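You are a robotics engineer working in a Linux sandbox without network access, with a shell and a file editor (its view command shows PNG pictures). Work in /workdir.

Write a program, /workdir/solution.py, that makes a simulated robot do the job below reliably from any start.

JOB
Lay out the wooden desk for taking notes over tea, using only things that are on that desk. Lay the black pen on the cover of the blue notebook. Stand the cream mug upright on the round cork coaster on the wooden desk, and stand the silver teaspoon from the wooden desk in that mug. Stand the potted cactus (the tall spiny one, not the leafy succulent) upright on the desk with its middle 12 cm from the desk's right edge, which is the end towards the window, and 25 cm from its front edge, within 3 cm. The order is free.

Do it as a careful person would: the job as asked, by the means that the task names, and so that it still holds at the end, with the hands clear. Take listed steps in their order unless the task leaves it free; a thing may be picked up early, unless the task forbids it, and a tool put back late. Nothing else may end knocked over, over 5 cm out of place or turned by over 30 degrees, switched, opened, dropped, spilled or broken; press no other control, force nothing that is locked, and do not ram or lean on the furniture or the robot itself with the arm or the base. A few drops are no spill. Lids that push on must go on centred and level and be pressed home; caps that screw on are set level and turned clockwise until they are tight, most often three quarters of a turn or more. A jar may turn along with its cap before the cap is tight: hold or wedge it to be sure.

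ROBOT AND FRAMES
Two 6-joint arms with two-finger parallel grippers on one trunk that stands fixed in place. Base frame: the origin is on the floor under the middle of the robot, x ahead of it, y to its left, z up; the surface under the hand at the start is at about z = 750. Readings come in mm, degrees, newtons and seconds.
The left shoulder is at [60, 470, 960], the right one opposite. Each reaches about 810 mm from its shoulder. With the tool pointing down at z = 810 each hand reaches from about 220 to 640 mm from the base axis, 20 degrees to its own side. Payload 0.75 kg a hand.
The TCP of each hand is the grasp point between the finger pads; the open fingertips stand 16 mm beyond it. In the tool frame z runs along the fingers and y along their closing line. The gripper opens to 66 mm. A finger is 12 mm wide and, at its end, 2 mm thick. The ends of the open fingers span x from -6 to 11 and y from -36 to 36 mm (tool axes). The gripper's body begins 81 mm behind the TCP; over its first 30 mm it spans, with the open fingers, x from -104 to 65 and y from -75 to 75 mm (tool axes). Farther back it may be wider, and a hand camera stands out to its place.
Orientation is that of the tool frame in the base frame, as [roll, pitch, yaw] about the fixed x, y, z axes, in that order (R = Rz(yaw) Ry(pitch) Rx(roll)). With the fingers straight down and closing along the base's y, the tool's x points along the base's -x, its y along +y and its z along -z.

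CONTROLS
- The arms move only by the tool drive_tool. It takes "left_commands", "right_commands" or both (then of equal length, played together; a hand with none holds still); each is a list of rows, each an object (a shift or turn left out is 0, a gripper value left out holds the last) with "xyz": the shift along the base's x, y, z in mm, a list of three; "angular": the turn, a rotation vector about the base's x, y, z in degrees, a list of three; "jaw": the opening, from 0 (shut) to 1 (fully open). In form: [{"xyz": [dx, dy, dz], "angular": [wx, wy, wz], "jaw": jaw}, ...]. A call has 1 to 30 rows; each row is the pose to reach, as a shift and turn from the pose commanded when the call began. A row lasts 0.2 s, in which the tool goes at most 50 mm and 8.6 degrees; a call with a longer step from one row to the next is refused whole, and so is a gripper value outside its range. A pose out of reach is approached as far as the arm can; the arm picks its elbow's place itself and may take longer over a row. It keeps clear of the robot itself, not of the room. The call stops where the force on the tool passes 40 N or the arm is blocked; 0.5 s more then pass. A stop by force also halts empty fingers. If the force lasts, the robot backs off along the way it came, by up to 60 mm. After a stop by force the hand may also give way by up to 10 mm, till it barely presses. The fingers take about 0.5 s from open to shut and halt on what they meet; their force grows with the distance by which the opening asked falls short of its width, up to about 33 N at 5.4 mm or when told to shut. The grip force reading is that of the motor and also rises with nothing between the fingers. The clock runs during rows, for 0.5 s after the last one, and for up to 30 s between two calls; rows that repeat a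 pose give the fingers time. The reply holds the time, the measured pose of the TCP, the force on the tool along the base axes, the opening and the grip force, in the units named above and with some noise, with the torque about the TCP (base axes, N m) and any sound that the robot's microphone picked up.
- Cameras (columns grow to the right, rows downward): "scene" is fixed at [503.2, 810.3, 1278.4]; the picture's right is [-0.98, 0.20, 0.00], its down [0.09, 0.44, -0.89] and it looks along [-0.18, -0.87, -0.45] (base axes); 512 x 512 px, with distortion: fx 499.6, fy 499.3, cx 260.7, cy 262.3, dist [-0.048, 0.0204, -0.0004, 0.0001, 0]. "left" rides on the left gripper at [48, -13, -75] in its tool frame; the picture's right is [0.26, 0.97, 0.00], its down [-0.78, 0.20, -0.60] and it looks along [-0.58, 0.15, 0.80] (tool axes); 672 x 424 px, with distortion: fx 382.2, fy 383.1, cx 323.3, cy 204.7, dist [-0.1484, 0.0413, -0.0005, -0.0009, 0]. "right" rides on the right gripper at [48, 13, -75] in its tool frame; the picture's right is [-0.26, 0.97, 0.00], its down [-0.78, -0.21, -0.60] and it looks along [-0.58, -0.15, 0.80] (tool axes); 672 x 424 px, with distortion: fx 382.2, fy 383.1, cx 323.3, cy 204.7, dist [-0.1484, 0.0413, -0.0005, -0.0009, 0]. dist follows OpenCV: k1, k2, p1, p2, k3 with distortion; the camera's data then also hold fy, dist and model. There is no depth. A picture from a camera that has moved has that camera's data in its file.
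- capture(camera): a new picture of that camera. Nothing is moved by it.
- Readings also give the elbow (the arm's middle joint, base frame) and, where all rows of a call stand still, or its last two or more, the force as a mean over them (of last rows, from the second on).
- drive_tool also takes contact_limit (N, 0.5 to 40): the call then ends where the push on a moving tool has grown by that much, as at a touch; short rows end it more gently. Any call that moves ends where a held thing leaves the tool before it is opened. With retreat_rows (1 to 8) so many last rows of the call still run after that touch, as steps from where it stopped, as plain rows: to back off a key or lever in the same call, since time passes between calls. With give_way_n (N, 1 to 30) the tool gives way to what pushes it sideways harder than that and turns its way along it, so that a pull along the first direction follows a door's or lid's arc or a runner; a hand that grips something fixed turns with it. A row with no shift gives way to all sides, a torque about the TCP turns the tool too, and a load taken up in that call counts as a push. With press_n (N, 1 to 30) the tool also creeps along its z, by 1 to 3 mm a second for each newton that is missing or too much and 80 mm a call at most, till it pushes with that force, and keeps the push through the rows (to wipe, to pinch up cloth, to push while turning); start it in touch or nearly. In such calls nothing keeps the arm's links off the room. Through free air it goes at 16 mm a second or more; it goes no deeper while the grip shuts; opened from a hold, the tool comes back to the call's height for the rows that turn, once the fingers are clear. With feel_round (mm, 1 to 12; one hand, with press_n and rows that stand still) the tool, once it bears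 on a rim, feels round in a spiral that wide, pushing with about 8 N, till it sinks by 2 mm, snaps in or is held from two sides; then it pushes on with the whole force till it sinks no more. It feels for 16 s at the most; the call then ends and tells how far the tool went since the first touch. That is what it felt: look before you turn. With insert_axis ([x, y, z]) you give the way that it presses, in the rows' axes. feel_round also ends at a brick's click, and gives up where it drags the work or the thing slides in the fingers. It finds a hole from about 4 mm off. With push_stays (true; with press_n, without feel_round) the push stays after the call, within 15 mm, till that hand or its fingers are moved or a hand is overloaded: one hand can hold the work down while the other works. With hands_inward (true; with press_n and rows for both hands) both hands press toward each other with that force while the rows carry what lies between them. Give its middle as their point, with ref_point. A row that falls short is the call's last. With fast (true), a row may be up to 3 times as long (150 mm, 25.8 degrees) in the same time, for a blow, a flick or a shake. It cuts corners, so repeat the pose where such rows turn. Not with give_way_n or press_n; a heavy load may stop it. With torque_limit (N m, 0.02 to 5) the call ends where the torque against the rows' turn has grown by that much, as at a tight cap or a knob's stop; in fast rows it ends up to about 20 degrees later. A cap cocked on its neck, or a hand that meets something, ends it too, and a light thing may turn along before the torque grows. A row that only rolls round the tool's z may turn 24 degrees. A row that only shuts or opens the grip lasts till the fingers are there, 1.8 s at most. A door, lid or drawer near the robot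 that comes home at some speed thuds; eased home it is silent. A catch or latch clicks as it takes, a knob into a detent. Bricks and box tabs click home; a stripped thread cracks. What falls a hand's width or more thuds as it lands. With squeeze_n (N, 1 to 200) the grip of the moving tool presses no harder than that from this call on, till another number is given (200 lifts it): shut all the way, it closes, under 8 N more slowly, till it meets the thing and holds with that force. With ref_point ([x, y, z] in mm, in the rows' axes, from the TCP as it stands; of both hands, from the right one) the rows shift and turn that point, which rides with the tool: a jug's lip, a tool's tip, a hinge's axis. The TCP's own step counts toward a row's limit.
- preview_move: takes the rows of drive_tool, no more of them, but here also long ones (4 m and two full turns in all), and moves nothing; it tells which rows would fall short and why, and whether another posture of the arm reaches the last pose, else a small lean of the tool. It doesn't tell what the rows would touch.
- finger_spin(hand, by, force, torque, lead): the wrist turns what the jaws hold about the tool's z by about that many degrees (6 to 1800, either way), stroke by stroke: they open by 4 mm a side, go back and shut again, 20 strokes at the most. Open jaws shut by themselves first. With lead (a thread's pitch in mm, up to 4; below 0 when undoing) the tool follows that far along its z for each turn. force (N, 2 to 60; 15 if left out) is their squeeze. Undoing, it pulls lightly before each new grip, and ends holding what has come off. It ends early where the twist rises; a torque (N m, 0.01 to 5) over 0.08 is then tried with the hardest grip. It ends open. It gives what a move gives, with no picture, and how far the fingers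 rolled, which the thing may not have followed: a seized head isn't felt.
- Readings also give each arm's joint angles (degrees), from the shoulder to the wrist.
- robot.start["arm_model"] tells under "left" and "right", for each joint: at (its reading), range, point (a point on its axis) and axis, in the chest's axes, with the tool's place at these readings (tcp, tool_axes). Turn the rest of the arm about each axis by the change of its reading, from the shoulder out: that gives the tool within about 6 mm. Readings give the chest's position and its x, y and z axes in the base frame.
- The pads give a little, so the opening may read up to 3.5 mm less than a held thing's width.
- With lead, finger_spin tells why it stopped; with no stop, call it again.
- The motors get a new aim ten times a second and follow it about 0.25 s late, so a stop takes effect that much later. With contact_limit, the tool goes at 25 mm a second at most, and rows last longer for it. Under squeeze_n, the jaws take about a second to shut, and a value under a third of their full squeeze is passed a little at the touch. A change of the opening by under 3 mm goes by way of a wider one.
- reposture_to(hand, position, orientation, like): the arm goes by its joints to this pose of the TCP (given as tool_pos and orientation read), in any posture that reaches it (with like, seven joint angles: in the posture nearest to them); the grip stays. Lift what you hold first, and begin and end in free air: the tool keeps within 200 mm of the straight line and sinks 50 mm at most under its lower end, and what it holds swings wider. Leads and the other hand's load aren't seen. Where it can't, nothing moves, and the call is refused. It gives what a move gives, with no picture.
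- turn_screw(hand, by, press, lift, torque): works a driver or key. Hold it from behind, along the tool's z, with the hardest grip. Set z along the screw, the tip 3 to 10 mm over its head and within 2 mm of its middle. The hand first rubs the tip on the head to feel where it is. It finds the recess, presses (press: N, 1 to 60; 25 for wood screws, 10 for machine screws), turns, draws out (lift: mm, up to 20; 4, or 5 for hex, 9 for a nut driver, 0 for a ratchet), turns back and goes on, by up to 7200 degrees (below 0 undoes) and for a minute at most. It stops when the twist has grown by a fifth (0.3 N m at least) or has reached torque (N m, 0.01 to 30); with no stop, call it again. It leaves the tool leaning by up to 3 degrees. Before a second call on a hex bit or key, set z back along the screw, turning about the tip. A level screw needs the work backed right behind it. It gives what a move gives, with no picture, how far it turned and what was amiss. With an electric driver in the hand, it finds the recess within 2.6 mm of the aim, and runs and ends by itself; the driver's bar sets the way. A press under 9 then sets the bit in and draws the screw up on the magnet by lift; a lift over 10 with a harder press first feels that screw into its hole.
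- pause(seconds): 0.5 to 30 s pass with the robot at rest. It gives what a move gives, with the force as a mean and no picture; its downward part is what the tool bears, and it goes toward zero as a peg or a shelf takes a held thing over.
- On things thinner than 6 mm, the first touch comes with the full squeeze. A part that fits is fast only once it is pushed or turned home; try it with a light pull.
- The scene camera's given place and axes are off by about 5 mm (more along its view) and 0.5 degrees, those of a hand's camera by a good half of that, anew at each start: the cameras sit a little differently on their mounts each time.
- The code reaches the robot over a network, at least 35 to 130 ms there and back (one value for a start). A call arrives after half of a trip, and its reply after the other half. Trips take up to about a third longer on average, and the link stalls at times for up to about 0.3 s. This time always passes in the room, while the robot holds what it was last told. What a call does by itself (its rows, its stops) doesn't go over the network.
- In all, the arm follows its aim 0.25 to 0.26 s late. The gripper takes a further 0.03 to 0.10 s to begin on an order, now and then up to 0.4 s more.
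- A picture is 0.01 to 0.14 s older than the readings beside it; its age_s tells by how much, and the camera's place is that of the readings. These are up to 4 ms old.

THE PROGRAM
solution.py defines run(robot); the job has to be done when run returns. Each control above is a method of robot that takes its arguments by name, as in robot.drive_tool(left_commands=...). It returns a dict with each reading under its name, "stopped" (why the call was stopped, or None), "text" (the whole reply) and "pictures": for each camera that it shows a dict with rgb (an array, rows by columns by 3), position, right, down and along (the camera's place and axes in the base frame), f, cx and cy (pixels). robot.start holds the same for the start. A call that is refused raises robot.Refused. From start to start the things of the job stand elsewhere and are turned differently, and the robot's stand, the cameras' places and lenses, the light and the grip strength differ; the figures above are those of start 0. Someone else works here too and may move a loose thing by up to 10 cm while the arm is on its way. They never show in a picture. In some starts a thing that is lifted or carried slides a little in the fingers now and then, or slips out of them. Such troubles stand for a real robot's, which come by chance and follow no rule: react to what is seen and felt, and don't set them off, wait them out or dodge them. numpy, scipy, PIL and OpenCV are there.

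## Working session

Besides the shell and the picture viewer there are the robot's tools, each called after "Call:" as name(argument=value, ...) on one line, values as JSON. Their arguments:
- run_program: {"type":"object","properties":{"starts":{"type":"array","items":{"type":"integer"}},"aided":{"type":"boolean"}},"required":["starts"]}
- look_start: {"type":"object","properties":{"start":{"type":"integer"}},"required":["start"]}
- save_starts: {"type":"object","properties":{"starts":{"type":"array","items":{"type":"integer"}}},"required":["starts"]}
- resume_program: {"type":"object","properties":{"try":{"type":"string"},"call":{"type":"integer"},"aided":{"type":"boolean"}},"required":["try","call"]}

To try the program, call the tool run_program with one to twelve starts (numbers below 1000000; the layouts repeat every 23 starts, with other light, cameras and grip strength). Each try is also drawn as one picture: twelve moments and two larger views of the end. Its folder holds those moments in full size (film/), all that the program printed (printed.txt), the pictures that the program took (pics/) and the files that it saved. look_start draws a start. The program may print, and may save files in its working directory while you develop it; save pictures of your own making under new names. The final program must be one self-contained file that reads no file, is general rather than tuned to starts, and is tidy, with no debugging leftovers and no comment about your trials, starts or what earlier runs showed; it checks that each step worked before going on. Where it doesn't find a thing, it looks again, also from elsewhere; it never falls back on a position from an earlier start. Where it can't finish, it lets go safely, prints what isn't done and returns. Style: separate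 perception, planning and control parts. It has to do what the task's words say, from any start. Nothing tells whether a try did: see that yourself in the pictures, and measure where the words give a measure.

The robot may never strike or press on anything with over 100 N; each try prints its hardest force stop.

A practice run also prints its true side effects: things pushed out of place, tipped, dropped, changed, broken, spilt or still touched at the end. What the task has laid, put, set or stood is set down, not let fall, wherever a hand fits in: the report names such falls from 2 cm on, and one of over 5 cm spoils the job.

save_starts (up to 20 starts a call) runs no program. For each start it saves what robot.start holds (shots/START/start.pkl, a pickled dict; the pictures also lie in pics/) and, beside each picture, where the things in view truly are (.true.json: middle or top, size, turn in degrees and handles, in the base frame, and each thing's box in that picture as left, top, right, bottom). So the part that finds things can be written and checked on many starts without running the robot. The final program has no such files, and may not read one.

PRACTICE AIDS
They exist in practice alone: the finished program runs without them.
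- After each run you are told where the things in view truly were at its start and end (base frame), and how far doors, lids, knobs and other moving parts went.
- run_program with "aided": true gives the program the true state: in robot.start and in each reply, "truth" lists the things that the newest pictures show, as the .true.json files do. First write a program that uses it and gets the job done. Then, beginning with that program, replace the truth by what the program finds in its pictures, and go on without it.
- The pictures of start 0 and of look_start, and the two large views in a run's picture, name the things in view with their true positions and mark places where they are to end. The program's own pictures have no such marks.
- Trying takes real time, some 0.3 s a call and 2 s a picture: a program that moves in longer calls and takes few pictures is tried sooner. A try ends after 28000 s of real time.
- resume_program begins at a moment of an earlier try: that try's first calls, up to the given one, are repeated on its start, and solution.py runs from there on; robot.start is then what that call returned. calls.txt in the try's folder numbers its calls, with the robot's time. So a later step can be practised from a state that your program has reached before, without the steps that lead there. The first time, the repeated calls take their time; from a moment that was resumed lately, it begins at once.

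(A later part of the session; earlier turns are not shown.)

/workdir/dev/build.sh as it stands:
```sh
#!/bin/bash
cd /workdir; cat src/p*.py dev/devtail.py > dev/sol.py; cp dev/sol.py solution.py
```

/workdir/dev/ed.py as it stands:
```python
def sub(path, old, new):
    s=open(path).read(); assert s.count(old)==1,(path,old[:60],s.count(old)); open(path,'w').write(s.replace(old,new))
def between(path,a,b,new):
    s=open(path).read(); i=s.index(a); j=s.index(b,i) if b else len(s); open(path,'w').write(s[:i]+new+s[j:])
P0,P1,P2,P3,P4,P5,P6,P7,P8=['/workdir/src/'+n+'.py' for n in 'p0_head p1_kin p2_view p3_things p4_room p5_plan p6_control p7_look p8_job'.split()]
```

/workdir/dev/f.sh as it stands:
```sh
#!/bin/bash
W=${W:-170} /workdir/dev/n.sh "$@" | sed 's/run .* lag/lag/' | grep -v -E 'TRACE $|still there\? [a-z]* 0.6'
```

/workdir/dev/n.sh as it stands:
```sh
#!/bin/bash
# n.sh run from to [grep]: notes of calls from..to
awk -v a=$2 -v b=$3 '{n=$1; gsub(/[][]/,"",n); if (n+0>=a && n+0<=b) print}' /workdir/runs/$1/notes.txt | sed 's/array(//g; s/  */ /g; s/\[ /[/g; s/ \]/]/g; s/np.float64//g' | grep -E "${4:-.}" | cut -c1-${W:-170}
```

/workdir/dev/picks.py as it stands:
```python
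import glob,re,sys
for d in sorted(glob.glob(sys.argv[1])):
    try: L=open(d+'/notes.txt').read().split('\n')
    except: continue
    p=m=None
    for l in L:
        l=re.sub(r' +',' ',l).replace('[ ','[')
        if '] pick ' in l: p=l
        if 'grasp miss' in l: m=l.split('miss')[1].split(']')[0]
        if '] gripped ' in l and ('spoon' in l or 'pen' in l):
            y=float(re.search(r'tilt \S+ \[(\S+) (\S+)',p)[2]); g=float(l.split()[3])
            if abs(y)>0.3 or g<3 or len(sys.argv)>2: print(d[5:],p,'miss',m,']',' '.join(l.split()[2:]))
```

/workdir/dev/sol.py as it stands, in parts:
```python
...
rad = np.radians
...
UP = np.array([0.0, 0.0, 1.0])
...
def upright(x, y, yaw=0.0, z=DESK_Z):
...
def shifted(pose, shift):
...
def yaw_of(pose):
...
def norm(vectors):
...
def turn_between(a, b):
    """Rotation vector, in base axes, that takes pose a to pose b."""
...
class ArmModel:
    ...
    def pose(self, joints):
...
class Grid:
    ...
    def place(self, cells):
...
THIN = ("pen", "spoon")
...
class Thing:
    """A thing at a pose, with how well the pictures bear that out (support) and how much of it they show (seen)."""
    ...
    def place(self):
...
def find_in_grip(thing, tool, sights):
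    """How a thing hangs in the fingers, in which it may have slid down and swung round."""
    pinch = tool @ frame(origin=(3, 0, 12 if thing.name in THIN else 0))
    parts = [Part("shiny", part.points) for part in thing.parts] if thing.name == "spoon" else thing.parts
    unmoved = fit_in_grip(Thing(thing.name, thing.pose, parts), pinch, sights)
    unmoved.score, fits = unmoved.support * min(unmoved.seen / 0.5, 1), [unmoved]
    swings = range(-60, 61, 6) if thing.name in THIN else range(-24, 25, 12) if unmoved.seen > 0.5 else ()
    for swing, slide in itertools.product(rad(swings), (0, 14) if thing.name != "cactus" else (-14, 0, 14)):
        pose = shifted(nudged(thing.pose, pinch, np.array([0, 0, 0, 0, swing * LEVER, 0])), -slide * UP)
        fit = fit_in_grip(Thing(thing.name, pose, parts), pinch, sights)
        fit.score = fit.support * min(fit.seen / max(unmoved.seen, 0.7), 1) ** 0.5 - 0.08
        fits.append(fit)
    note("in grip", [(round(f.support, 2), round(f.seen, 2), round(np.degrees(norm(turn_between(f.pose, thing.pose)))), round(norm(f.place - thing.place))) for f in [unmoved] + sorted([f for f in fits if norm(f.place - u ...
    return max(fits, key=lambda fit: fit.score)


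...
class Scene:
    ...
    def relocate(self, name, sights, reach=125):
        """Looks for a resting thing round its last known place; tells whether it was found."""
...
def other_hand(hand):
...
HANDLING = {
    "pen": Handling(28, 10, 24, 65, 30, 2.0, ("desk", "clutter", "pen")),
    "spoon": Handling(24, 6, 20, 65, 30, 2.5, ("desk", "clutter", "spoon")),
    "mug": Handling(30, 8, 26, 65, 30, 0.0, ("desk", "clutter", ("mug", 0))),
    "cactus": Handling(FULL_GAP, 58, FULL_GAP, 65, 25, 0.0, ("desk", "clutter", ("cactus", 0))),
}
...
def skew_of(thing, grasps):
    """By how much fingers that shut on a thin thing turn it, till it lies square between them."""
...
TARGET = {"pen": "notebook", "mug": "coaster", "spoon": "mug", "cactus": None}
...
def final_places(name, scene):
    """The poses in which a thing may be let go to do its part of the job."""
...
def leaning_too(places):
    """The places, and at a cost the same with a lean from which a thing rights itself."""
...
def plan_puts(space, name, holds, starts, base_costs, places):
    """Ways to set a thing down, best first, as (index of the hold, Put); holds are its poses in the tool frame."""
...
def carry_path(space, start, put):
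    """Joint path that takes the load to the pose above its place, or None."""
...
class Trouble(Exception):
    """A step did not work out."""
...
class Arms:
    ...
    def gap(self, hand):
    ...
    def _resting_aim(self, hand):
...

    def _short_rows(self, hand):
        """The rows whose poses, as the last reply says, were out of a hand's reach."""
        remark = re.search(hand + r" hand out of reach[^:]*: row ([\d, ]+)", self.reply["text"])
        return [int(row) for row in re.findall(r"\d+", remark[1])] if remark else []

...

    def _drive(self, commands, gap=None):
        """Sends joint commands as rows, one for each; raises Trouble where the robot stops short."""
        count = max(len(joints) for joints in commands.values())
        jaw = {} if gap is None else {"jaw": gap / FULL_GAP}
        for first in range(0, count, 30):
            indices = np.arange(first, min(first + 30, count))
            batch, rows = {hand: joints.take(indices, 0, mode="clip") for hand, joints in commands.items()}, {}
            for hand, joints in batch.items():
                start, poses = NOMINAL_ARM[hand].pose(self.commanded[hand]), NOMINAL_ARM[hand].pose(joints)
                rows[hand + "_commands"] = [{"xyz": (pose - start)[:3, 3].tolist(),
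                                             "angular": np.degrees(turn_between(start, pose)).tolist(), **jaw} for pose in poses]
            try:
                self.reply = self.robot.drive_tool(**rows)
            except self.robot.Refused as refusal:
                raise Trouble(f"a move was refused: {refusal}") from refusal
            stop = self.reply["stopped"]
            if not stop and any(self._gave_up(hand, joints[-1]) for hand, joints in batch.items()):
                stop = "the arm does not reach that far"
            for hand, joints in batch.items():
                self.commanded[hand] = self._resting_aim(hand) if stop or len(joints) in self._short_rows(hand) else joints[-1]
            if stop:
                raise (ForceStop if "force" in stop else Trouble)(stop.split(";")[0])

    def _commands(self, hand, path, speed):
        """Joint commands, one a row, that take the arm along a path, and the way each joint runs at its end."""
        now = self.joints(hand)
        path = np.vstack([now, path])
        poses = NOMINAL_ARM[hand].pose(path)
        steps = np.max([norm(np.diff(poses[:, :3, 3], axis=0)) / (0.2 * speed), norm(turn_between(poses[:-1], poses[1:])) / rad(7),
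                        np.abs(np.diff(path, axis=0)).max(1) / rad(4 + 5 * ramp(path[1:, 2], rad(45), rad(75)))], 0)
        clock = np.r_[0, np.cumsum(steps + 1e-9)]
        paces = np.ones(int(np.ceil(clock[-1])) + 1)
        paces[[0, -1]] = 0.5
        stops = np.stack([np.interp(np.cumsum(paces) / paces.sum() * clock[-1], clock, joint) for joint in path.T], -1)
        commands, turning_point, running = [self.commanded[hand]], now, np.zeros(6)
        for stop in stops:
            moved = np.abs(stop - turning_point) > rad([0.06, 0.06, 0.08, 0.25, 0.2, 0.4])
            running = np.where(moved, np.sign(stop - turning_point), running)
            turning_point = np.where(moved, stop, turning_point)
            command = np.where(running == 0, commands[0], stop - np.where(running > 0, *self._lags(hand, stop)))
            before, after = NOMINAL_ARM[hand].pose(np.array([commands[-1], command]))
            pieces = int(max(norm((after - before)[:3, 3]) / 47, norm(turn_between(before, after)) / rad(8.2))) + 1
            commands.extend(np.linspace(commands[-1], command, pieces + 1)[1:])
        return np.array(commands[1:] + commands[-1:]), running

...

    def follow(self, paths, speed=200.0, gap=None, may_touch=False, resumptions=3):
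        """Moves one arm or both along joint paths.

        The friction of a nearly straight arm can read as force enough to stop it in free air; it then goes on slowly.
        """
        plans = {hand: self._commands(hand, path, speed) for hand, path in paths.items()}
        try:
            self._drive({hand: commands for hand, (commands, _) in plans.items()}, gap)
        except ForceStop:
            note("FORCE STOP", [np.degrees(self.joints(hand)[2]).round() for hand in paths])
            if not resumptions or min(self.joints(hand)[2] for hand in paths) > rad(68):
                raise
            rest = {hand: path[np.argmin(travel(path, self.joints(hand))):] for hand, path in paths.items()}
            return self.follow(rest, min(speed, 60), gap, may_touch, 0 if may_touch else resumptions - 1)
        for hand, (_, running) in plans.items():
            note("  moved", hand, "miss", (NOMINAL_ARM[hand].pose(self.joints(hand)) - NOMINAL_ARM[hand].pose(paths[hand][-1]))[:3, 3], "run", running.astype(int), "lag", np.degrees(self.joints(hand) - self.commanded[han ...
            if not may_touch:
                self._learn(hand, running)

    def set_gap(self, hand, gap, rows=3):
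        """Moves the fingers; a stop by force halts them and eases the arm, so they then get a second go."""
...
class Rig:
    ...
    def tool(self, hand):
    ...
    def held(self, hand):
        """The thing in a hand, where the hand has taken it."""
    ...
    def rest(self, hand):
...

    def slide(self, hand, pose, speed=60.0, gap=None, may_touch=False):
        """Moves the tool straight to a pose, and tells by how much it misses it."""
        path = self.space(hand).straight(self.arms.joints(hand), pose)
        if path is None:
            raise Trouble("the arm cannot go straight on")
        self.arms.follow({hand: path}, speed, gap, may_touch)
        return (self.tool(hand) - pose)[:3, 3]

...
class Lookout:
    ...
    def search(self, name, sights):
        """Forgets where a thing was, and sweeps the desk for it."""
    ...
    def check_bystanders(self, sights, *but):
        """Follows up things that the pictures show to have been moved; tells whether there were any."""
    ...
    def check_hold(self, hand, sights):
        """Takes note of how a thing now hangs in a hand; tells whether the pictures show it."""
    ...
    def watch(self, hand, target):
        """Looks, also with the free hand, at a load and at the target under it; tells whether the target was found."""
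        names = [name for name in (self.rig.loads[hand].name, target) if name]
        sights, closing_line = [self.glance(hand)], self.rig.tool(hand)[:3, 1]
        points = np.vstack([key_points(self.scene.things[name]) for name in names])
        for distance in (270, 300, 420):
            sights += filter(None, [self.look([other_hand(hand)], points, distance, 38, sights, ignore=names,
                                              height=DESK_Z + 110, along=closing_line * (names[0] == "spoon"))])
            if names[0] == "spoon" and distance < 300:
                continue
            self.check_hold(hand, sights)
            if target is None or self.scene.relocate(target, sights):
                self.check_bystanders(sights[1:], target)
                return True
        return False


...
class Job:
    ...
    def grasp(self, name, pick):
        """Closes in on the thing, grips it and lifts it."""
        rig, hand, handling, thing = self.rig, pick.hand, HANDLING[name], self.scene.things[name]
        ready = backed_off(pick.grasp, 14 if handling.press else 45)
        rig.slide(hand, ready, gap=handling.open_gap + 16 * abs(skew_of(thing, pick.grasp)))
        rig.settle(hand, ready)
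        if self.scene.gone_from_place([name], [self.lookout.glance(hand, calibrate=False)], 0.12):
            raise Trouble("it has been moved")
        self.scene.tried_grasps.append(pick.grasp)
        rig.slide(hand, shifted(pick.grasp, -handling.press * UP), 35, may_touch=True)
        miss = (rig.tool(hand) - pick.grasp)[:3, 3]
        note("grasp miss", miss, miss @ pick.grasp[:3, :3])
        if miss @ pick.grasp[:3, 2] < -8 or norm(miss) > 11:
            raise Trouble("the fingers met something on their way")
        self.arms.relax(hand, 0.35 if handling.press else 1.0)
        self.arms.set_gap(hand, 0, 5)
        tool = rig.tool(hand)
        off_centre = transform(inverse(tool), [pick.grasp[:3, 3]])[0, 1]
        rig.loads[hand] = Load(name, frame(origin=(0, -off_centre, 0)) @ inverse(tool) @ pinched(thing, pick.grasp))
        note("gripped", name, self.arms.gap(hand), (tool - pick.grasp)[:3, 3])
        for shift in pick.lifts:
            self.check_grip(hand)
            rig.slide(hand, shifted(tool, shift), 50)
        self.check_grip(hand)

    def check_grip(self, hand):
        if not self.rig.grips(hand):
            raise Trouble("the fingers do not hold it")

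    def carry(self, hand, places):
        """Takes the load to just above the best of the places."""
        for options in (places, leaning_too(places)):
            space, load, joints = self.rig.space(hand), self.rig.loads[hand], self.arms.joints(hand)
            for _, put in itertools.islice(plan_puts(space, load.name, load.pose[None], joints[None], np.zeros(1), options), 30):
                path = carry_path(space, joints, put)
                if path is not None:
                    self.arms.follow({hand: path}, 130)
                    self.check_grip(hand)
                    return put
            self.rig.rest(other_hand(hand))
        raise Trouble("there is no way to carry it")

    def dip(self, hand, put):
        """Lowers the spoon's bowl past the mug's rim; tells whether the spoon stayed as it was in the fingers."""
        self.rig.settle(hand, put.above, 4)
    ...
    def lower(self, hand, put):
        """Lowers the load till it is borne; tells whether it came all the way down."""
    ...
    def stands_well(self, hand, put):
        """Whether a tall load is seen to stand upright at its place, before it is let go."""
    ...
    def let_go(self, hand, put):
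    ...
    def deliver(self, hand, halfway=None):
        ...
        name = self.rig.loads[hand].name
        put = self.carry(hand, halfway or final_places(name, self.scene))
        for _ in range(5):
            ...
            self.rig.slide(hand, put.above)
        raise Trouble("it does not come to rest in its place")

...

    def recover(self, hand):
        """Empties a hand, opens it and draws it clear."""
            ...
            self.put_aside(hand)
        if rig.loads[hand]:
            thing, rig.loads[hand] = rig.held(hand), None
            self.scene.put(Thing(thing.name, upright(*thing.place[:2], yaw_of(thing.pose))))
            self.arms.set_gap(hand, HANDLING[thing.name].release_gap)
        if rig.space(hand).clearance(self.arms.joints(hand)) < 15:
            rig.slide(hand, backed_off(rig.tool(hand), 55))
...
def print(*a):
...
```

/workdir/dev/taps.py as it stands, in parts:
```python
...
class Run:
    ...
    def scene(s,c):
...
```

```bash
cd /workdir && cat > /tmp/e.py <<'E'
import sys; sys.path.insert(0,'/workdir/dev')
from ed import *
sub(P7,"at the target under it; tells whether the target was found.","at the target under it; tells of each whether it was found.")
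sub(P7,'''            self.check_hold(hand, sights)
            if target is None or self.scene.relocate(target, sights):
                self.check_bystanders(sights[1:], target)
                return True
        return False
''','''            found = self.check_hold(hand, sights), target is None or self.scene.relocate(target, sights)
            if all(found):
                self.check_bystanders(sights[1:], target)
                break
        return found
''')
sub(P8,'''        tool = rig.tool(hand)
        off_centre''','''        tool, gap = rig.tool(hand), self.arms.gap(hand)
        off_centre''')
sub(P8,'''            rig.slide(hand, shifted(tool, shift), 50)
        self.check_grip(hand)
''','''            rig.slide(hand, shifted(tool, shift), 50)
        self.check_grip(hand)
        if name == "mug" and self.arms.gap(hand) < 0.68 * gap:
            self.stand_down(hand)
''')
between(P8,'    def carry(','    def dip(','''    def stand_down(self, hand):
        """Stands the mug where it is; once it has slid down to the fingertips, it would drag and tip if carried on."""
        self.rig.slide(hand, shifted(self.rig.tool(hand), -12 * UP), 25, may_touch=True)
        self.open_on(hand)
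        raise Trouble("it has slid in the fingers")

    def plan_carry(self, hand, places):
        """The best way to set the load down at one of the places, and the joint path to just above it."""
        for options in (places, leaning_too(places)):
            space, load, joints = self.rig.space(hand), self.rig.loads[hand], self.arms.joints(hand)
            for _, put in itertools.islice(plan_puts(space, load.name, load.pose[None], joints[None], np.zeros(1), options), 30):
                path = carry_path(space, joints, put)
                if path is not None:
                    return put, path
            self.rig.rest(other_hand(hand))
        raise Trouble("there is no way to carry it")

    def carry(self, hand, path):
        self.arms.follow({hand: path}, 130)
        self.check_grip(hand)

''')
between(P8,'        put = self.carry(hand, halfway or','        raise Trouble("it does not come','''        put, path = self.plan_carry(hand, halfway or final_places(name, self.scene))
        self.carry(hand, path)
        for _ in range(5):
            load_found, target_found = self.lookout.watch(hand, None if halfway else TARGET[name])
            if name == "mug" and not load_found:
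                self.stand_down(hand)
            if not target_found:
                raise Trouble(f"the {TARGET[name]} was not found")
            watched, (put, path) = put, self.plan_carry(hand, halfway or final_places(name, self.scene))
            elsewhere = norm((put.above - watched.above)[:2, 3]) > 35 or norm(turn_between(put.above, watched.above)) > rad(25)
            if elsewhere or name in THIN:
                self.carry(hand, path)
            if elsewhere:
                continue
            if self.lower(hand, put) and self.stands_well(hand, put):
                return self.let_go(hand, put)
            self.rig.slide(hand, put.above if name in THIN else shifted(put.release, 14 * UP))
''')
sub(P8,'''        if rig.loads[hand]:
            thing, rig.loads[hand] = rig.held(hand), None
            self.scene.put(Thing(thing.name, upright(*thing.place[:2], yaw_of(thing.pose))))
            self.arms.set_gap(hand, HANDLING[thing.name].release_gap)
''','''        if rig.loads[hand]:
            self.open_on(hand)
''')
sub(P8,'''    def recover(self, hand):''','''    def open_on(self, hand):
        """Opens the fingers on what they held, which is then taken to rest about where it was."""
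        thing, self.rig.loads[hand] = self.rig.held(hand), None
        self.scene.put(Thing(thing.name, upright(*thing.place[:2], yaw_of(thing.pose))))
        self.arms.set_gap(hand, HANDLING[thing.name].release_gap)

    def recover(self, hand):''')
sub(P3,'''    for swing, slide in itertools.product(rad(swings), (0, 14) if thing.name != "cactus" else (-14, 0, 14)):''','''    slides = {"mug": (0, 13, 25), "cactus": (-14, 0, 14)}.get(thing.name, (0, 14))
    for swing, slide in itertools.product(rad(swings), slides):''')
E
python3 /tmp/e.py; dev/build.sh; python3 dev/picks.py 'runs/018*' all | grep spoon | cut -c1-160;  W=190 dev/f.sh 018_start116 98 108; python3 - <<'E'
import pickle
st,log=pickle.load(open('/workdir/runs/018_start116/rec.pkl','rb'))
for i in (102,103,104):
    n,k,o=log[i]; print(i+1,[len(v) for v in k.values()],o.get('right_joint angles'),o.get('right_tool_pos'),[l[:230] for l in o['text'].split('\n') if 'reach' in l])
E
W=190 dev/f.sh 018_start135 90 102
```

```text
018_start116 [159] pick right tilt 10.0 [-47.42 0. 16.12] 5.0 skew 0.0 lean 0.0 miss  [-0.42 -1.41 -0.31 ] spoon 7.8 [-0.76 -2.12 -0.18]
018_start121 [99] pick right tilt 30.0 [-29.44 5.5 14.91] 4.2 skew 40.0 lean 0.0 miss  [1.8 1.59 -0.11 ] spoon 1.3 [4. 5.79 7.19]
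018_start121 [129] pick right tilt 20.0 [-35.69 0. 18.08] 2.7 skew -0.0 lean 0.0 miss  [1.32 1.41 -0.7  ] spoon 6.9 [1.11 1.61 -0.69]
018_start122 [108] pick right tilt 40.0 [-8.76 -1.91 17.98] 6.4 skew -20.0 lean -0.0 miss  [1.32 0.17 0.31 ] spoon 1.7 [0.55 -0.03 0.45]
018_start122 [138] pick right tilt 10.0 [-47.28 0. 17.3 ] 3.4 skew 0.0 lean -0.0 miss  [1.77 0.52 -0.33 ] spoon 7.4 [2.08 0.19 -0.13]
018_start124 [102] pick right tilt 10.0 [-47.28 0. 17.3 ] 3.3 skew 0.0 lean -0.0 miss  [-0.05 1.96 -0.09 ] spoon 7.8 [0.67 2.15 -0.17]
018_start135 [92] pick right tilt 20.0 [-29.92 0. 15.75] 2.2 skew 0.0 lean 0.0 miss  [1.79 -0.71 0.57 ] spoon 7.3 [2.03 0.19 0.56]
018_start135 [108] pick right tilt 30.0 [-27.44 0. 14.91] 2.4 skew -0.0 lean 0.0 miss  [1.96 0.45 0.61 ] spoon 7.3 [1.43 -0.78 0.52]
018_start135 [138] pick right tilt 20.0 [-35.69 -0. 18.08] 2.6 skew -0.0 lean 0.0 miss  [1.08 0.94 0.27 ] spoon 7.3 [0.38 0.32 0.35]
018_start135 [193] pick right tilt 10.0 [10.72 -0. 17.3 ] 3.6 skew 0.0 lean -0.0 miss  [0.13 0.92 0.29 ] spoon 4.6 [-0.89 1.83 0.19]
018_start135 [220] pick right tilt 10.0 [-39.42 0. 16.12] 2.7 skew 0.0 lean 0.0 miss  [-0.81 -1.4 0.63 ] spoon 7.3 [-2.64 0.46 0.58]
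018_start137 [84] pick right tilt 30.0 [-38.67 0. 18.31] 3.6 skew 0.0 lean 0.0 miss  [1.04 -0.54 0.71 ] spoon 7.0 [0.78 0.99 0.87]
018_start137 [104] pick right tilt 30.0 [-44.56 0. 14.91] 3.6 skew 0.0 lean 0.0 miss  [2.11 -0.72 0.29 ] spoon 7.0 [1.02 0.6 0.58]
[98] relocate mug [388. -25. 756.] [([388.7, -27.6, 756.]), 0.28, 0.53, 0.94), ([388.5, -27.4, 756.]), 0.26, 0.53, 0.93), ([388.3, -23.6, 756.]), 0.18, 0.28, 0.93), ([414.7, -1.9, 756.]), 0.
[98] plan spoon ('right', 5.35)
[99] moved left miss [1.2 -2.3 2.1] lag [-0.7 1.73 -0.33 0.17 -0.12 -0.38] F [12.8, -3.3, 5.0] 
[100] moved right miss [1.39 0.14 -1.86] lag [-0.32 2.24 0.27 0.17 -0.36 -0.38] F [7.0, 12.3, -2.0] 
[101] relocate spoon [223. -158. 750.] [([222.7, -156.8, 750.]), 0.65, 0.81, 1.0), ([222.7, -157. , 750.]), 0.41, 0.81, 1.0), ([225.3, -144.2, 750.]), 0.28, 0.54, 1.0), ([217.1, -191.5, 750.
[102] moved right miss [-0.6 0.12 -0.29] lag [-0.03 0.53 0.03 0.31 0.05 -0.34] F [2.1, 2.8, 5.6] 
[102] pick right tilt 10.0 [-47.42 0. 16.12] 5.0 skew 0.0 lean 0.0
[103] confirm spoon [-0.4 -2.8 0.] 0.5 0.92 0.41
[104] PRINT spoon: the arm does not reach that far
[106] moved right miss [-1.39 -7.12 -11.04] lag [-0.37 3.17 1.68 -0.18 -1.16 -0.44] F [0.0, -0.8, -10.1] 
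[108] moved right miss [-0.94 -2.29 -0.19] lag [-0.72 2.63 1.43 0.31 -1.16 -1.32] F [6.8, 13.6, -2.8] 
103 [5] None None []
104 [7] [63.8, 31.1, 0.0, 98.8, 3.1, 58.7, -11.7] [231.4, -101.1, 796.8] ["right hand out of reach, approached as far as the arm can: row 5 (row 5: the arm would meet the robot's body; short by 10.0 mm and 0.0 degrees)"]
105 [1] [63.8, 31.1, 0.0, 98.8, 3.1, 58.7, -11.7] [231.4, -101.3, 796.6] []
[90] moved right miss [1.47 -0.05 -0.03] lag [-0.26 2.43 -0.38 -0.5 -0.11 -0.36] F [10.4, 12.8, -4.5] 
[91] relocate spoon [246. -181. 750.] [([247.3, -181.8, 750.]), 0.59, 0.77, 1.0), ([247.8, -181.8, 750.]), 0.38, 0.77, 1.0), ([241.7, -179.4, 750.]), 0.32, 0.63, 0.96), ([265.6, -191.1, 750.
[92] moved right miss [-0.35 0.5 0.86] lag [0.19 0.41 -0.47 -0.25 0.72 0.29] F [1.9, 1.6, 5.9] 
[92] pick right tilt 20.0 [-29.92 0. 15.75] 2.2 skew 0.0 lean 0.0
[93] confirm spoon [-1.5 0.8 0.] 1.0 0.74 0.95
[94] moved right miss [-0.69 0.22 -0.34] lag [-0.02 0.26 -0.19 -0.36 0.16 0.44] F [2.1, 0.8, 6.2] 
[95] still there? spoon 0.12 0.79 0.83 [1.9 -0.2 0.]
[96] moved right miss [1.7 -0.69 3.1] lag [-0.31 -0.19 -0.23 -0.82 0.74 0.63] F [2.6, -4.1, 16.6] 
[96] grasp miss [1.79 -0.71 0.57] [-1.62 0.06 -1.2]
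[98] gripped spoon 7.3 [2.03 0.19 0.56]
[99] TRUE held spoon [243.0, -181.0, 757.0] off [-2.3 2.5 -6.5] in tool [0.6 1.5 7.2] tilt 5 believed 1 gap 0.0
[99] moved right miss [-2.44 -2.39 -2.9] lag [-0.06 2.66 -0.18 -0.48 0.29 0.56] F [-0.3, -1.4, -11.0] 
[99] PRINT spoon: the fingers do not hold it
[100] TRUE held spoon [243.0, -181.0, 757.0] off [-2.5 2.4 -6.7] in tool [0.7 1.3 7.4] tilt 5 believed 1 gap 0.0
[102] moved right miss [0.92 -1.5 -7.15] lag [0.15 3.79 0.48 -0.44 -0.27 0.77] F [-1.8, -0.1, -11.3] 
```

```bash
cd /workdir && W=150 dev/f.sh 018_start116 108 170 'PRINT|pick|plan|gripped|grasp miss'; python3 - <<'E'
import pickle
st,log=pickle.load(open('/workdir/runs/018_start116/rec.pkl','rb'))
for i in list(range(100,130))+list(range(158,168)):
    n,k,o=log[i]
    if n=='drive_tool' and o['right_tool_pos'][2]<840: print(i+1,[len(v) for v in k.values()],[round(r['xyz'][2]) for r in k.get('right_commands',[])][:8],o.get('right_tool_pos'),o['right_finger_gap'],[l[58:230] for l in o['text'].split('\n') if 'reach' in l])
E
```

```text
[109] plan spoon ('right', 5.0)
[112] pick right tilt 10.0 [-47.42 0. 16.12] 5.0 skew 0.0 lean 0.0
[114] PRINT spoon: the arm does not reach that far
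[119] plan spoon ('right', 4.99)
[122] pick right tilt 10.0 [-47.42 0. 16.12] 5.0 skew 0.0 lean 0.0
[124] PRINT spoon: the arm does not reach that far
[129] plan cactus ('right', 2.87)
[132] pick right tilt 58.0 [2.12 2.53 34.46] 2.3 skew 0.0 lean 0.0
[136] grasp miss [-0.85 0.64 0.3] [-0.23 1.06 -0.21]
[138] gripped cactus 49.9 [-1.54 -0.12 -1.09]
[155] plan spoon ('right', 5.37)
[159] pick right tilt 10.0 [-47.42 0. 16.12] 5.0 skew 0.0 lean 0.0
[165] grasp miss [-0.42 -1.41 -0.31] [1.4 0.06 0.56]
[167] gripped spoon 7.8 [-0.76 -2.12 -0.18]
102 [11] [-12, -14, -15, -16, -17, -18, -19, -48] [231.6, -95.3, 830.8] 66.0 []
104 [7] [-5, -15, -25, -35, -45, -50, -50] [231.4, -101.1, 796.8] 23.9 [" row 5 (row 5: the arm would meet the robot's body; short by 10.0 mm and 0.0 degrees)"]
105 [1] [] [231.4, -101.3, 796.6] 23.9 []
106 [7] [13, 24, 35, 46, 57, 62, 62] [231.4, -98.5, 839.7] 23.9 []
112 [11] [-1, -3, -5, -6, -8, -9, -10, -42] [234.5, -90.8, 830.2] 66.0 []
114 [7] [-5, -15, -25, -35, -45, -50, -50] [232.5, -97.6, 793.4] 23.9 [" row 5 (row 5: the arm would meet the robot's body; short by 8.0 mm and 0.0 degrees)"]
115 [1] [] [233.4, -98.2, 793.0] 23.9 []
116 [7] [14, 25, 36, 47, 58, 64, 64] [233.0, -94.2, 837.3] 23.9 []
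117 [1] [0] [233.1, -93.8, 837.9] 66.0 []
122 [11] [-1, -3, -5, -7, -8, -10, -11, -42] [234.2, -93.4, 831.1] 66.0 []
124 [7] [-5, -15, -25, -35, -46, -51, -51] [232.7, -98.8, 797.6] 23.9 [" row 5 (row 5: the arm would meet the robot's body; short by 12.0 mm and 0.0 degrees)"]
125 [1] [] [232.6, -99.0, 797.4] 23.9 []
159 [11] [-1, -3, -5, -6, -8, -9, -10, -40] [233.4, -90.2, 830.9] 66.0 []
161 [7] [-5, -15, -25, -35, -45, -50, -50] [233.9, -99.0, 791.5] 23.9 [" row 5 (row 5: the arm would meet the robot's body; short by 5.0 mm and 0.0 degrees)"]
162 [3] [-3, -8, -8] [230.3, -101.8, 783.2] 23.9 []
163 [3] [-1, -2, -2] [231.8, -102.5, 780.8] 23.9 []
165 [5] [-3, -9, -14, -17, -17] [230.8, -106.4, 766.8] 23.9 []
166 [2] [2, 4] [230.5, -106.9, 767.0] 23.9 []
167 [5] [0, 0, 0, 0, 0] [230.4, -107.1, 766.9] 7.8 []
168 [4] [17, 24, 30, 30] [229.3, -107.7, 781.2] 7.8 []
```

```bash
cd /workdir && cat > /tmp/e.py <<'E'
import sys; sys.path.insert(0,'/workdir/dev')
from ed import *
between(P6,'    def _short_rows(','    def _drive(','')
between(P6,'            stop = self.reply["stopped"]','    def _commands(','''            stop, short = self.reply["stopped"], re.search(r"hand out of reach[^:]*: row (\\d+)", self.reply["text"])
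            for hand, joints in batch.items():
                self.commanded[hand] = self._resting_aim(hand) if stop or short else joints[-1]
            if stop:
                raise (ForceStop if "force" in stop else Trouble)(stop.split(";")[0])
            if short and first + int(short[1]) < count - 2:
                raise Trouble("the arm does not reach that far")

''')
sub(P8,'''        rig.slide(hand, ready, gap=handling.open_gap + 16 * abs(skew_of(thing, pick.grasp)))
''','''        self.arms.set_gap(hand, handling.open_gap + 16 * abs(skew_of(thing, pick.grasp)), 1)
        rig.slide(hand, ready)
''')
sub(P6,"def slide(self, hand, pose, speed=60.0, gap=None, may_touch=False):","def slide(self, hand, pose, speed=60.0, may_touch=False):")
sub(P6,"self.arms.follow({hand: path}, speed, gap, may_touch)","self.arms.follow({hand: path}, speed, may_touch)")
sub(P6,"def follow(self, paths, speed=200.0, gap=None, may_touch","def follow(self, paths, speed=200.0, may_touch")
sub(P6,"plans.items()}, gap)","plans.items()})")
sub(P6,"min(speed, 60), gap, may_touch","min(speed, 60), may_touch")
E
python3 /tmp/e.py; dev/build.sh; W=170 dev/f.sh 018_start135 140 200 'PRINT|pick|plan|gripped|TRUE|halfway' | head -30; W=170 dev/f.sh 018_start137 90 104 'PRINT|pick|plan|gripped|TRUE|halfway'; python3 dev/slides.py 'runs/01[5-9]*' spoon | cut -c1-200
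```

```text
[147] gripped spoon 7.3 [0.38 0.32 0.35]
[148] TRUE held spoon [341.0, -231.0, 764.0] off [-2.1 2.4 -4.9] in tool [4.7 0.1 3.5] tilt 9 believed 0 gap 7.3
[149] TRUE held spoon [342.0, -229.0, 782.0] off [-1.8 2.9 -5.1] in tool [4.9 0.8 3.7] tilt 9 believed 0 gap 7.3
[150] TRUE held spoon [363.0, -77.0, 757.0] off [-55.8 30.7 -189.] in tool [-102.6 -66.8 157.5] tilt 13 believed 64 gap 0.0
[150] PRINT spoon: stopped in row 15 (right hand): the held thing left the tool
[151] TRUE held spoon [363.0, -77.0, 757.0] off [-55.6 31.6 -188.7] in tool [-100.7 -66.6 158.5] tilt 13 believed 64 gap 0.0
[163] plan cactus ('right', 1.78)
[166] pick right tilt 50.0 [2.65 -2.22 34.01] 1.5 skew 0.0 lean 0.0
[172] gripped cactus 51.2 [0.08 -0.47 0.1]
[173] TRUE held cactus [598.0, -306.0, 826.0] off [-3.1 4.1 -0.2] in tool [3.4 1.2 -3.7] tilt 0 believed 0 gap 51.2
[174] TRUE held cactus [597.0, -306.0, 838.0] off [-3.4 4.1 0.3] in tool [3.1 0.9 -4.2] tilt 1 believed 0 gap 51.2
[175] TRUE held cactus [425.0, -261.0, 839.0] off [-3.7 3.6 -0.3] in tool [3.4 1.6 -3.6] tilt 0 believed 0 gap 51.2
[177] TRUE held cactus [424.0, -261.0, 840.0] off [-4. 3.7 -0.3] in tool [3.6 1.6 -3.8] tilt 0 believed 0 gap 51.2
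[179] TRUE held cactus [426.0, -265.0, 838.0] off [-0.3 1.7 0.2] in tool [0.5 1.5 -0.8] tilt 4 believed 0 gap 51.2
[180] TRUE held cactus [426.0, -264.0, 820.0] off [0.3 2.5 -0.6] in tool [1. 2.3 -0.2] tilt 4 believed 0 gap 51.2
[181] TRUE held cactus [426.0, -265.0, 813.0] off [-0.2 2.1 0.1] in tool [0.7 1.9 -0.8] tilt 4 believed 1 gap 51.2
[182] TRUE held cactus [426.0, -265.0, 813.0] off [-0.1 2.1 0.1] in tool [0.6 1.9 -0.7] tilt 4 believed 1 gap 51.2
[185] TRUE held cactus [422.0, -264.0, 811.0] off [-6.1 7.1 -1.2] in tool [6.7 3.9 -5.3] tilt 0 believed 4 gap 66.0
[189] plan spoon ('right', 9.27)
[189] halfway ('right', 4.1, [267.25, -35.2]))
[193] pick right tilt 10.0 [10.72 -0. 17.3] 3.6 skew 0.0 lean -0.0
[199] gripped spoon 4.6 [-0.89 1.83 0.19]
[200] TRUE held spoon [364.0, -79.0, 769.0] off [-3.7 8.7 0.3] in tool [9.2 -1.4 -1.9] tilt 13 believed 0 gap 4.6
[92] gripped spoon 7.0 [0.78 0.99 0.87]
[93] TRUE held spoon [307.0, -267.0, 771.0] off [3.3 0.7 1.2] in tool [-1.3 -3.3 -0.5] tilt 4 believed 0 gap 7.0
[94] TRUE held spoon [309.0, -267.0, 789.0] off [2.7 1.3 1.5] in tool [-2. -2.6 -0.5] tilt 4 believed 0 gap 7.0
[95] TRUE held spoon [310.0, -275.0, 757.0] off [-40.3 -52. -106.8] in tool [71.9 84.9 57.9] tilt 13 believed 18 gap 0.0
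[95] PRINT spoon: stopped in row 7 (right hand): the held thing left the tool
[96] TRUE held spoon [310.0, -275.0, 757.0] off [-39.7 -51.4 -105.4] in tool [71.9 83.1 57.2] tilt 13 believed 18 gap 0.0
[100] plan spoon ('right', 3.79)
[104] pick right tilt 30.0 [-44.56 0. 14.91] 3.6 skew 0.0 lean 0.0
015_0 t20 G7.8 [98] d1,-0 a0/1 g7.8 [106] d2,6 a68/70 g7.8 [111] d6,-2 a63/70 g19.5
015_10 t30 G7.2 [97] d2,1 a0/0 g7.2 [110] d6,-5 a63/70 g20.1
015_12 t30 G8.3 [98] d4,1 a0/0 g8.3 [111] d9,-3 a63/70 g20.2
015_2 t20 G8.1 [103] d3,0 a1/1 g8.1 [105] d7,-3 a79/70 g8.1 [112] d4,-4 a73/70 g8.1 [118] d5,-6 a63/70 g20.1
015_4 t30 G7.3 [100] d3,2 a1/1 g7.3 [115] d10,-4 a64/70 g20.3
015_5 t0 G7.4 [108] d3,1 a1/1 g7.4 [121] d7,-5 a65/70 g20.3
016_13 t0 G7.2 [95] d1,1 a0/0 g7.2 [109] d8,-4 a65/70 g20.2
016_14 t30 G7.3 [123] d2,0 a1/1 g7.3 [137] d6,-6 a63/70 g20.3
016_16 t0 G7.0 [107] d4,0 a2/1 g7.0 [118] d2,5 a69/70 g7.0 [121] d9,-2 a63/70 g20.3
016_17 t10 G7.4 [93] d7,0 a4/0 g7.4 [95] d3,-6 a70/70 g7.4 [102] d3,0 a72/70 g7.4 [107] d6,-4 a64/70 g20.4
016_18 t0 G7.4 [148] d3,0 a7/1 g7.4 [161] d8,-2 a71/70 g7.4 [162] d10,-4 a65/70 g20.3
016_19 t30 G6.1 [97] d6,1 a2/0 g6.1 [100] d4,-1 a4/0 g6.1 [111] d6,1 a0/0 g20.1 
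    t30 G7.1 [126] d2,1 a5/0 g7.1 [128] d84,-178 a176/44 g0.0 
    t20 G7.1 [142] d7,2 a176/1 g7.1 [144] d6,16 a99/71 g6.5 [150] d4,22 a105/71 g6.5 [155] d16,1 a115/70 g20.7
016_21 t0 G7.1 [92] d1,0 a0/0 g7.1 [104] d4,-1 a70/70 g7.1 [105] d6,-5 a63/70 g20.1
016_22 t30 G7.3 [119] d3,1 a6/1 g7.3 [130] d6,5 a71/70 g6.7 [132] d12,-2 a66/70 g19.9
017_100 t10 G6.9 [108] d4,-5 a17/0 g8.2 [109] d4,-5 a16/0 g6.6 [110] d1,-3 a85/76 g6.6 [116] d6,-3 a77/76 g6.6 [120] d7,-2 a98/76 g1.3 [121] d4,-8 a97/76 g20.5
017_103 t30 G7.5 [99] d5,-5 a9/0 g7.7 [100] d4,-10 a14/0 g7.7 [101] d7,-4 a90/76 g7.7 [107] d4,2 a83/82 g7.7 [112] d13,-4 a68/82 g19.6
017_107 t10 G8.4 [108] d4,1 a0/1 g8.4 [110] d167,-235 a169/48 g0.0 [111] d168,-233 a175/48 g0.0 
    t38 G0.0 [147] d7,-2 a173/0 g0.0 
    t38 G0.0 [168] d9,-2 a175/0 g0.0
017_111 t20 G4.3 [97] d3,0 a14/1 g4.3 [100] d4,1 a13/0 g4.3 [110] d4,2 a13/0 g20.2 
    t0 G7.7 [125] d5,1 a14/1 g7.7 [127] d4,-5 a98/69 g1.2 [133] d6,-5 a97/70 g1.2 [138] d3,-10 a99/70 g20.2
017_112 t20 G7.0 [104] d5,1 a0/0 g7.0 [116] d3,0 a0/0 g20.3 
    t20 G7.0 [132] d5,1 a0/1 g7.0 [146] d12,-2 a64/70 g20.3
017_93 t23 G0.0 [123] d3,1 a2/0 g0.0 
    t32 G0.0 [138] d2,1 a2/0 g0.0 
    t10 G8.1 [156] d3,1 a16/0 g8.1 [158] d4,-1 a71/69 g8.1 [164] d8,2 a74/70 g8.1 [169] d15,-1 a68/70 g20.0
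017_95 t20 G7.4 [108] d6,0 a2/1 g7.4 [110] d3,-5 a70/70 g7.4 [119] d8,-6 a70/71 g7.4 [121] d3,-10 a62/71 g20.4
017_98 t12 G1.6 [103] d1,6 a79/1 g1.6 [105] d5,1 a96/69 g1.2 [117] d7,-4 a98/70 g20.3
017_99 t16 G4.1 [113] d5,-1 a9/1 g4.1 [128] d2,2 a0/1 g20.2 
    t20 G7.1 [143] d3,0 a3/0 g7.1 [156] d11,-4 a63/70 g20.2
018_107 
018_116 t10 G7.8 [168] d2,0 a1/1 g7.8 [181] d12,-2 a64/70 g20.5
018_121 t30 G1.3 [109] d8,3 a87/1 g1.3 [117] d12,-2 a90/0 g1.2 [121] d27,-3 a13/1 g20.2 
    t20 G6.9 [138] d5,1 a8/0 g6.9 [140] d4,-1 a77/76 g6.9 [151] d10,-9 a66/77 g19.9
018_122 t40 G1.7 [117] d9,5 a92/0 g1.7 [127] d8,5 a93/0 g1.7 [130] d8,-2 a17/1 g19.7 
    t10 G7.4 [148] d7,2 a92/0 g1.7 [150] d7,-3 a97/69 g1.7 [161] d4,-6 a96/70 g19.7
018_124 t10 G7.8 [111] d1,0 a2/0 g7.6 [124] d7,-6 a63/70 g19.8
018_135 t20 G7.3 [99] d3,-6 a5/1 g0.0 
    t30 G7.3 [117] d2,0 a3/1 g7.3 [130] d3,1 a5/1 g20.1 
    t20 G7.3 [148] d3,-5 a9/0 g7.3 [150] d64,-189 a13/64 g0.0 
    t10 G4.6 [200] d9,0 a13/0 g4.6 [212] d5,-2 a18/0 g20.5 
    t10 G7.3 [228] d8,1 a16/0 g7.3 [229] d8,1 a22/0 g6.9 [230] d6,-4 a75/69 g6.9 [236] d5,-6 a99/70 g1.7 [241] d0,-8 a1
018_137 t30 G7.0 [93] d3,1 a4/0 g7.0 [95] d66,-107 a13/18 g0.0 
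    t30 G7.0 [114] d5,0 a18/1 g7.0 [116] d4,-5 a75/72 g7.0 [127] d8,-7 a62/75 g19.9
```

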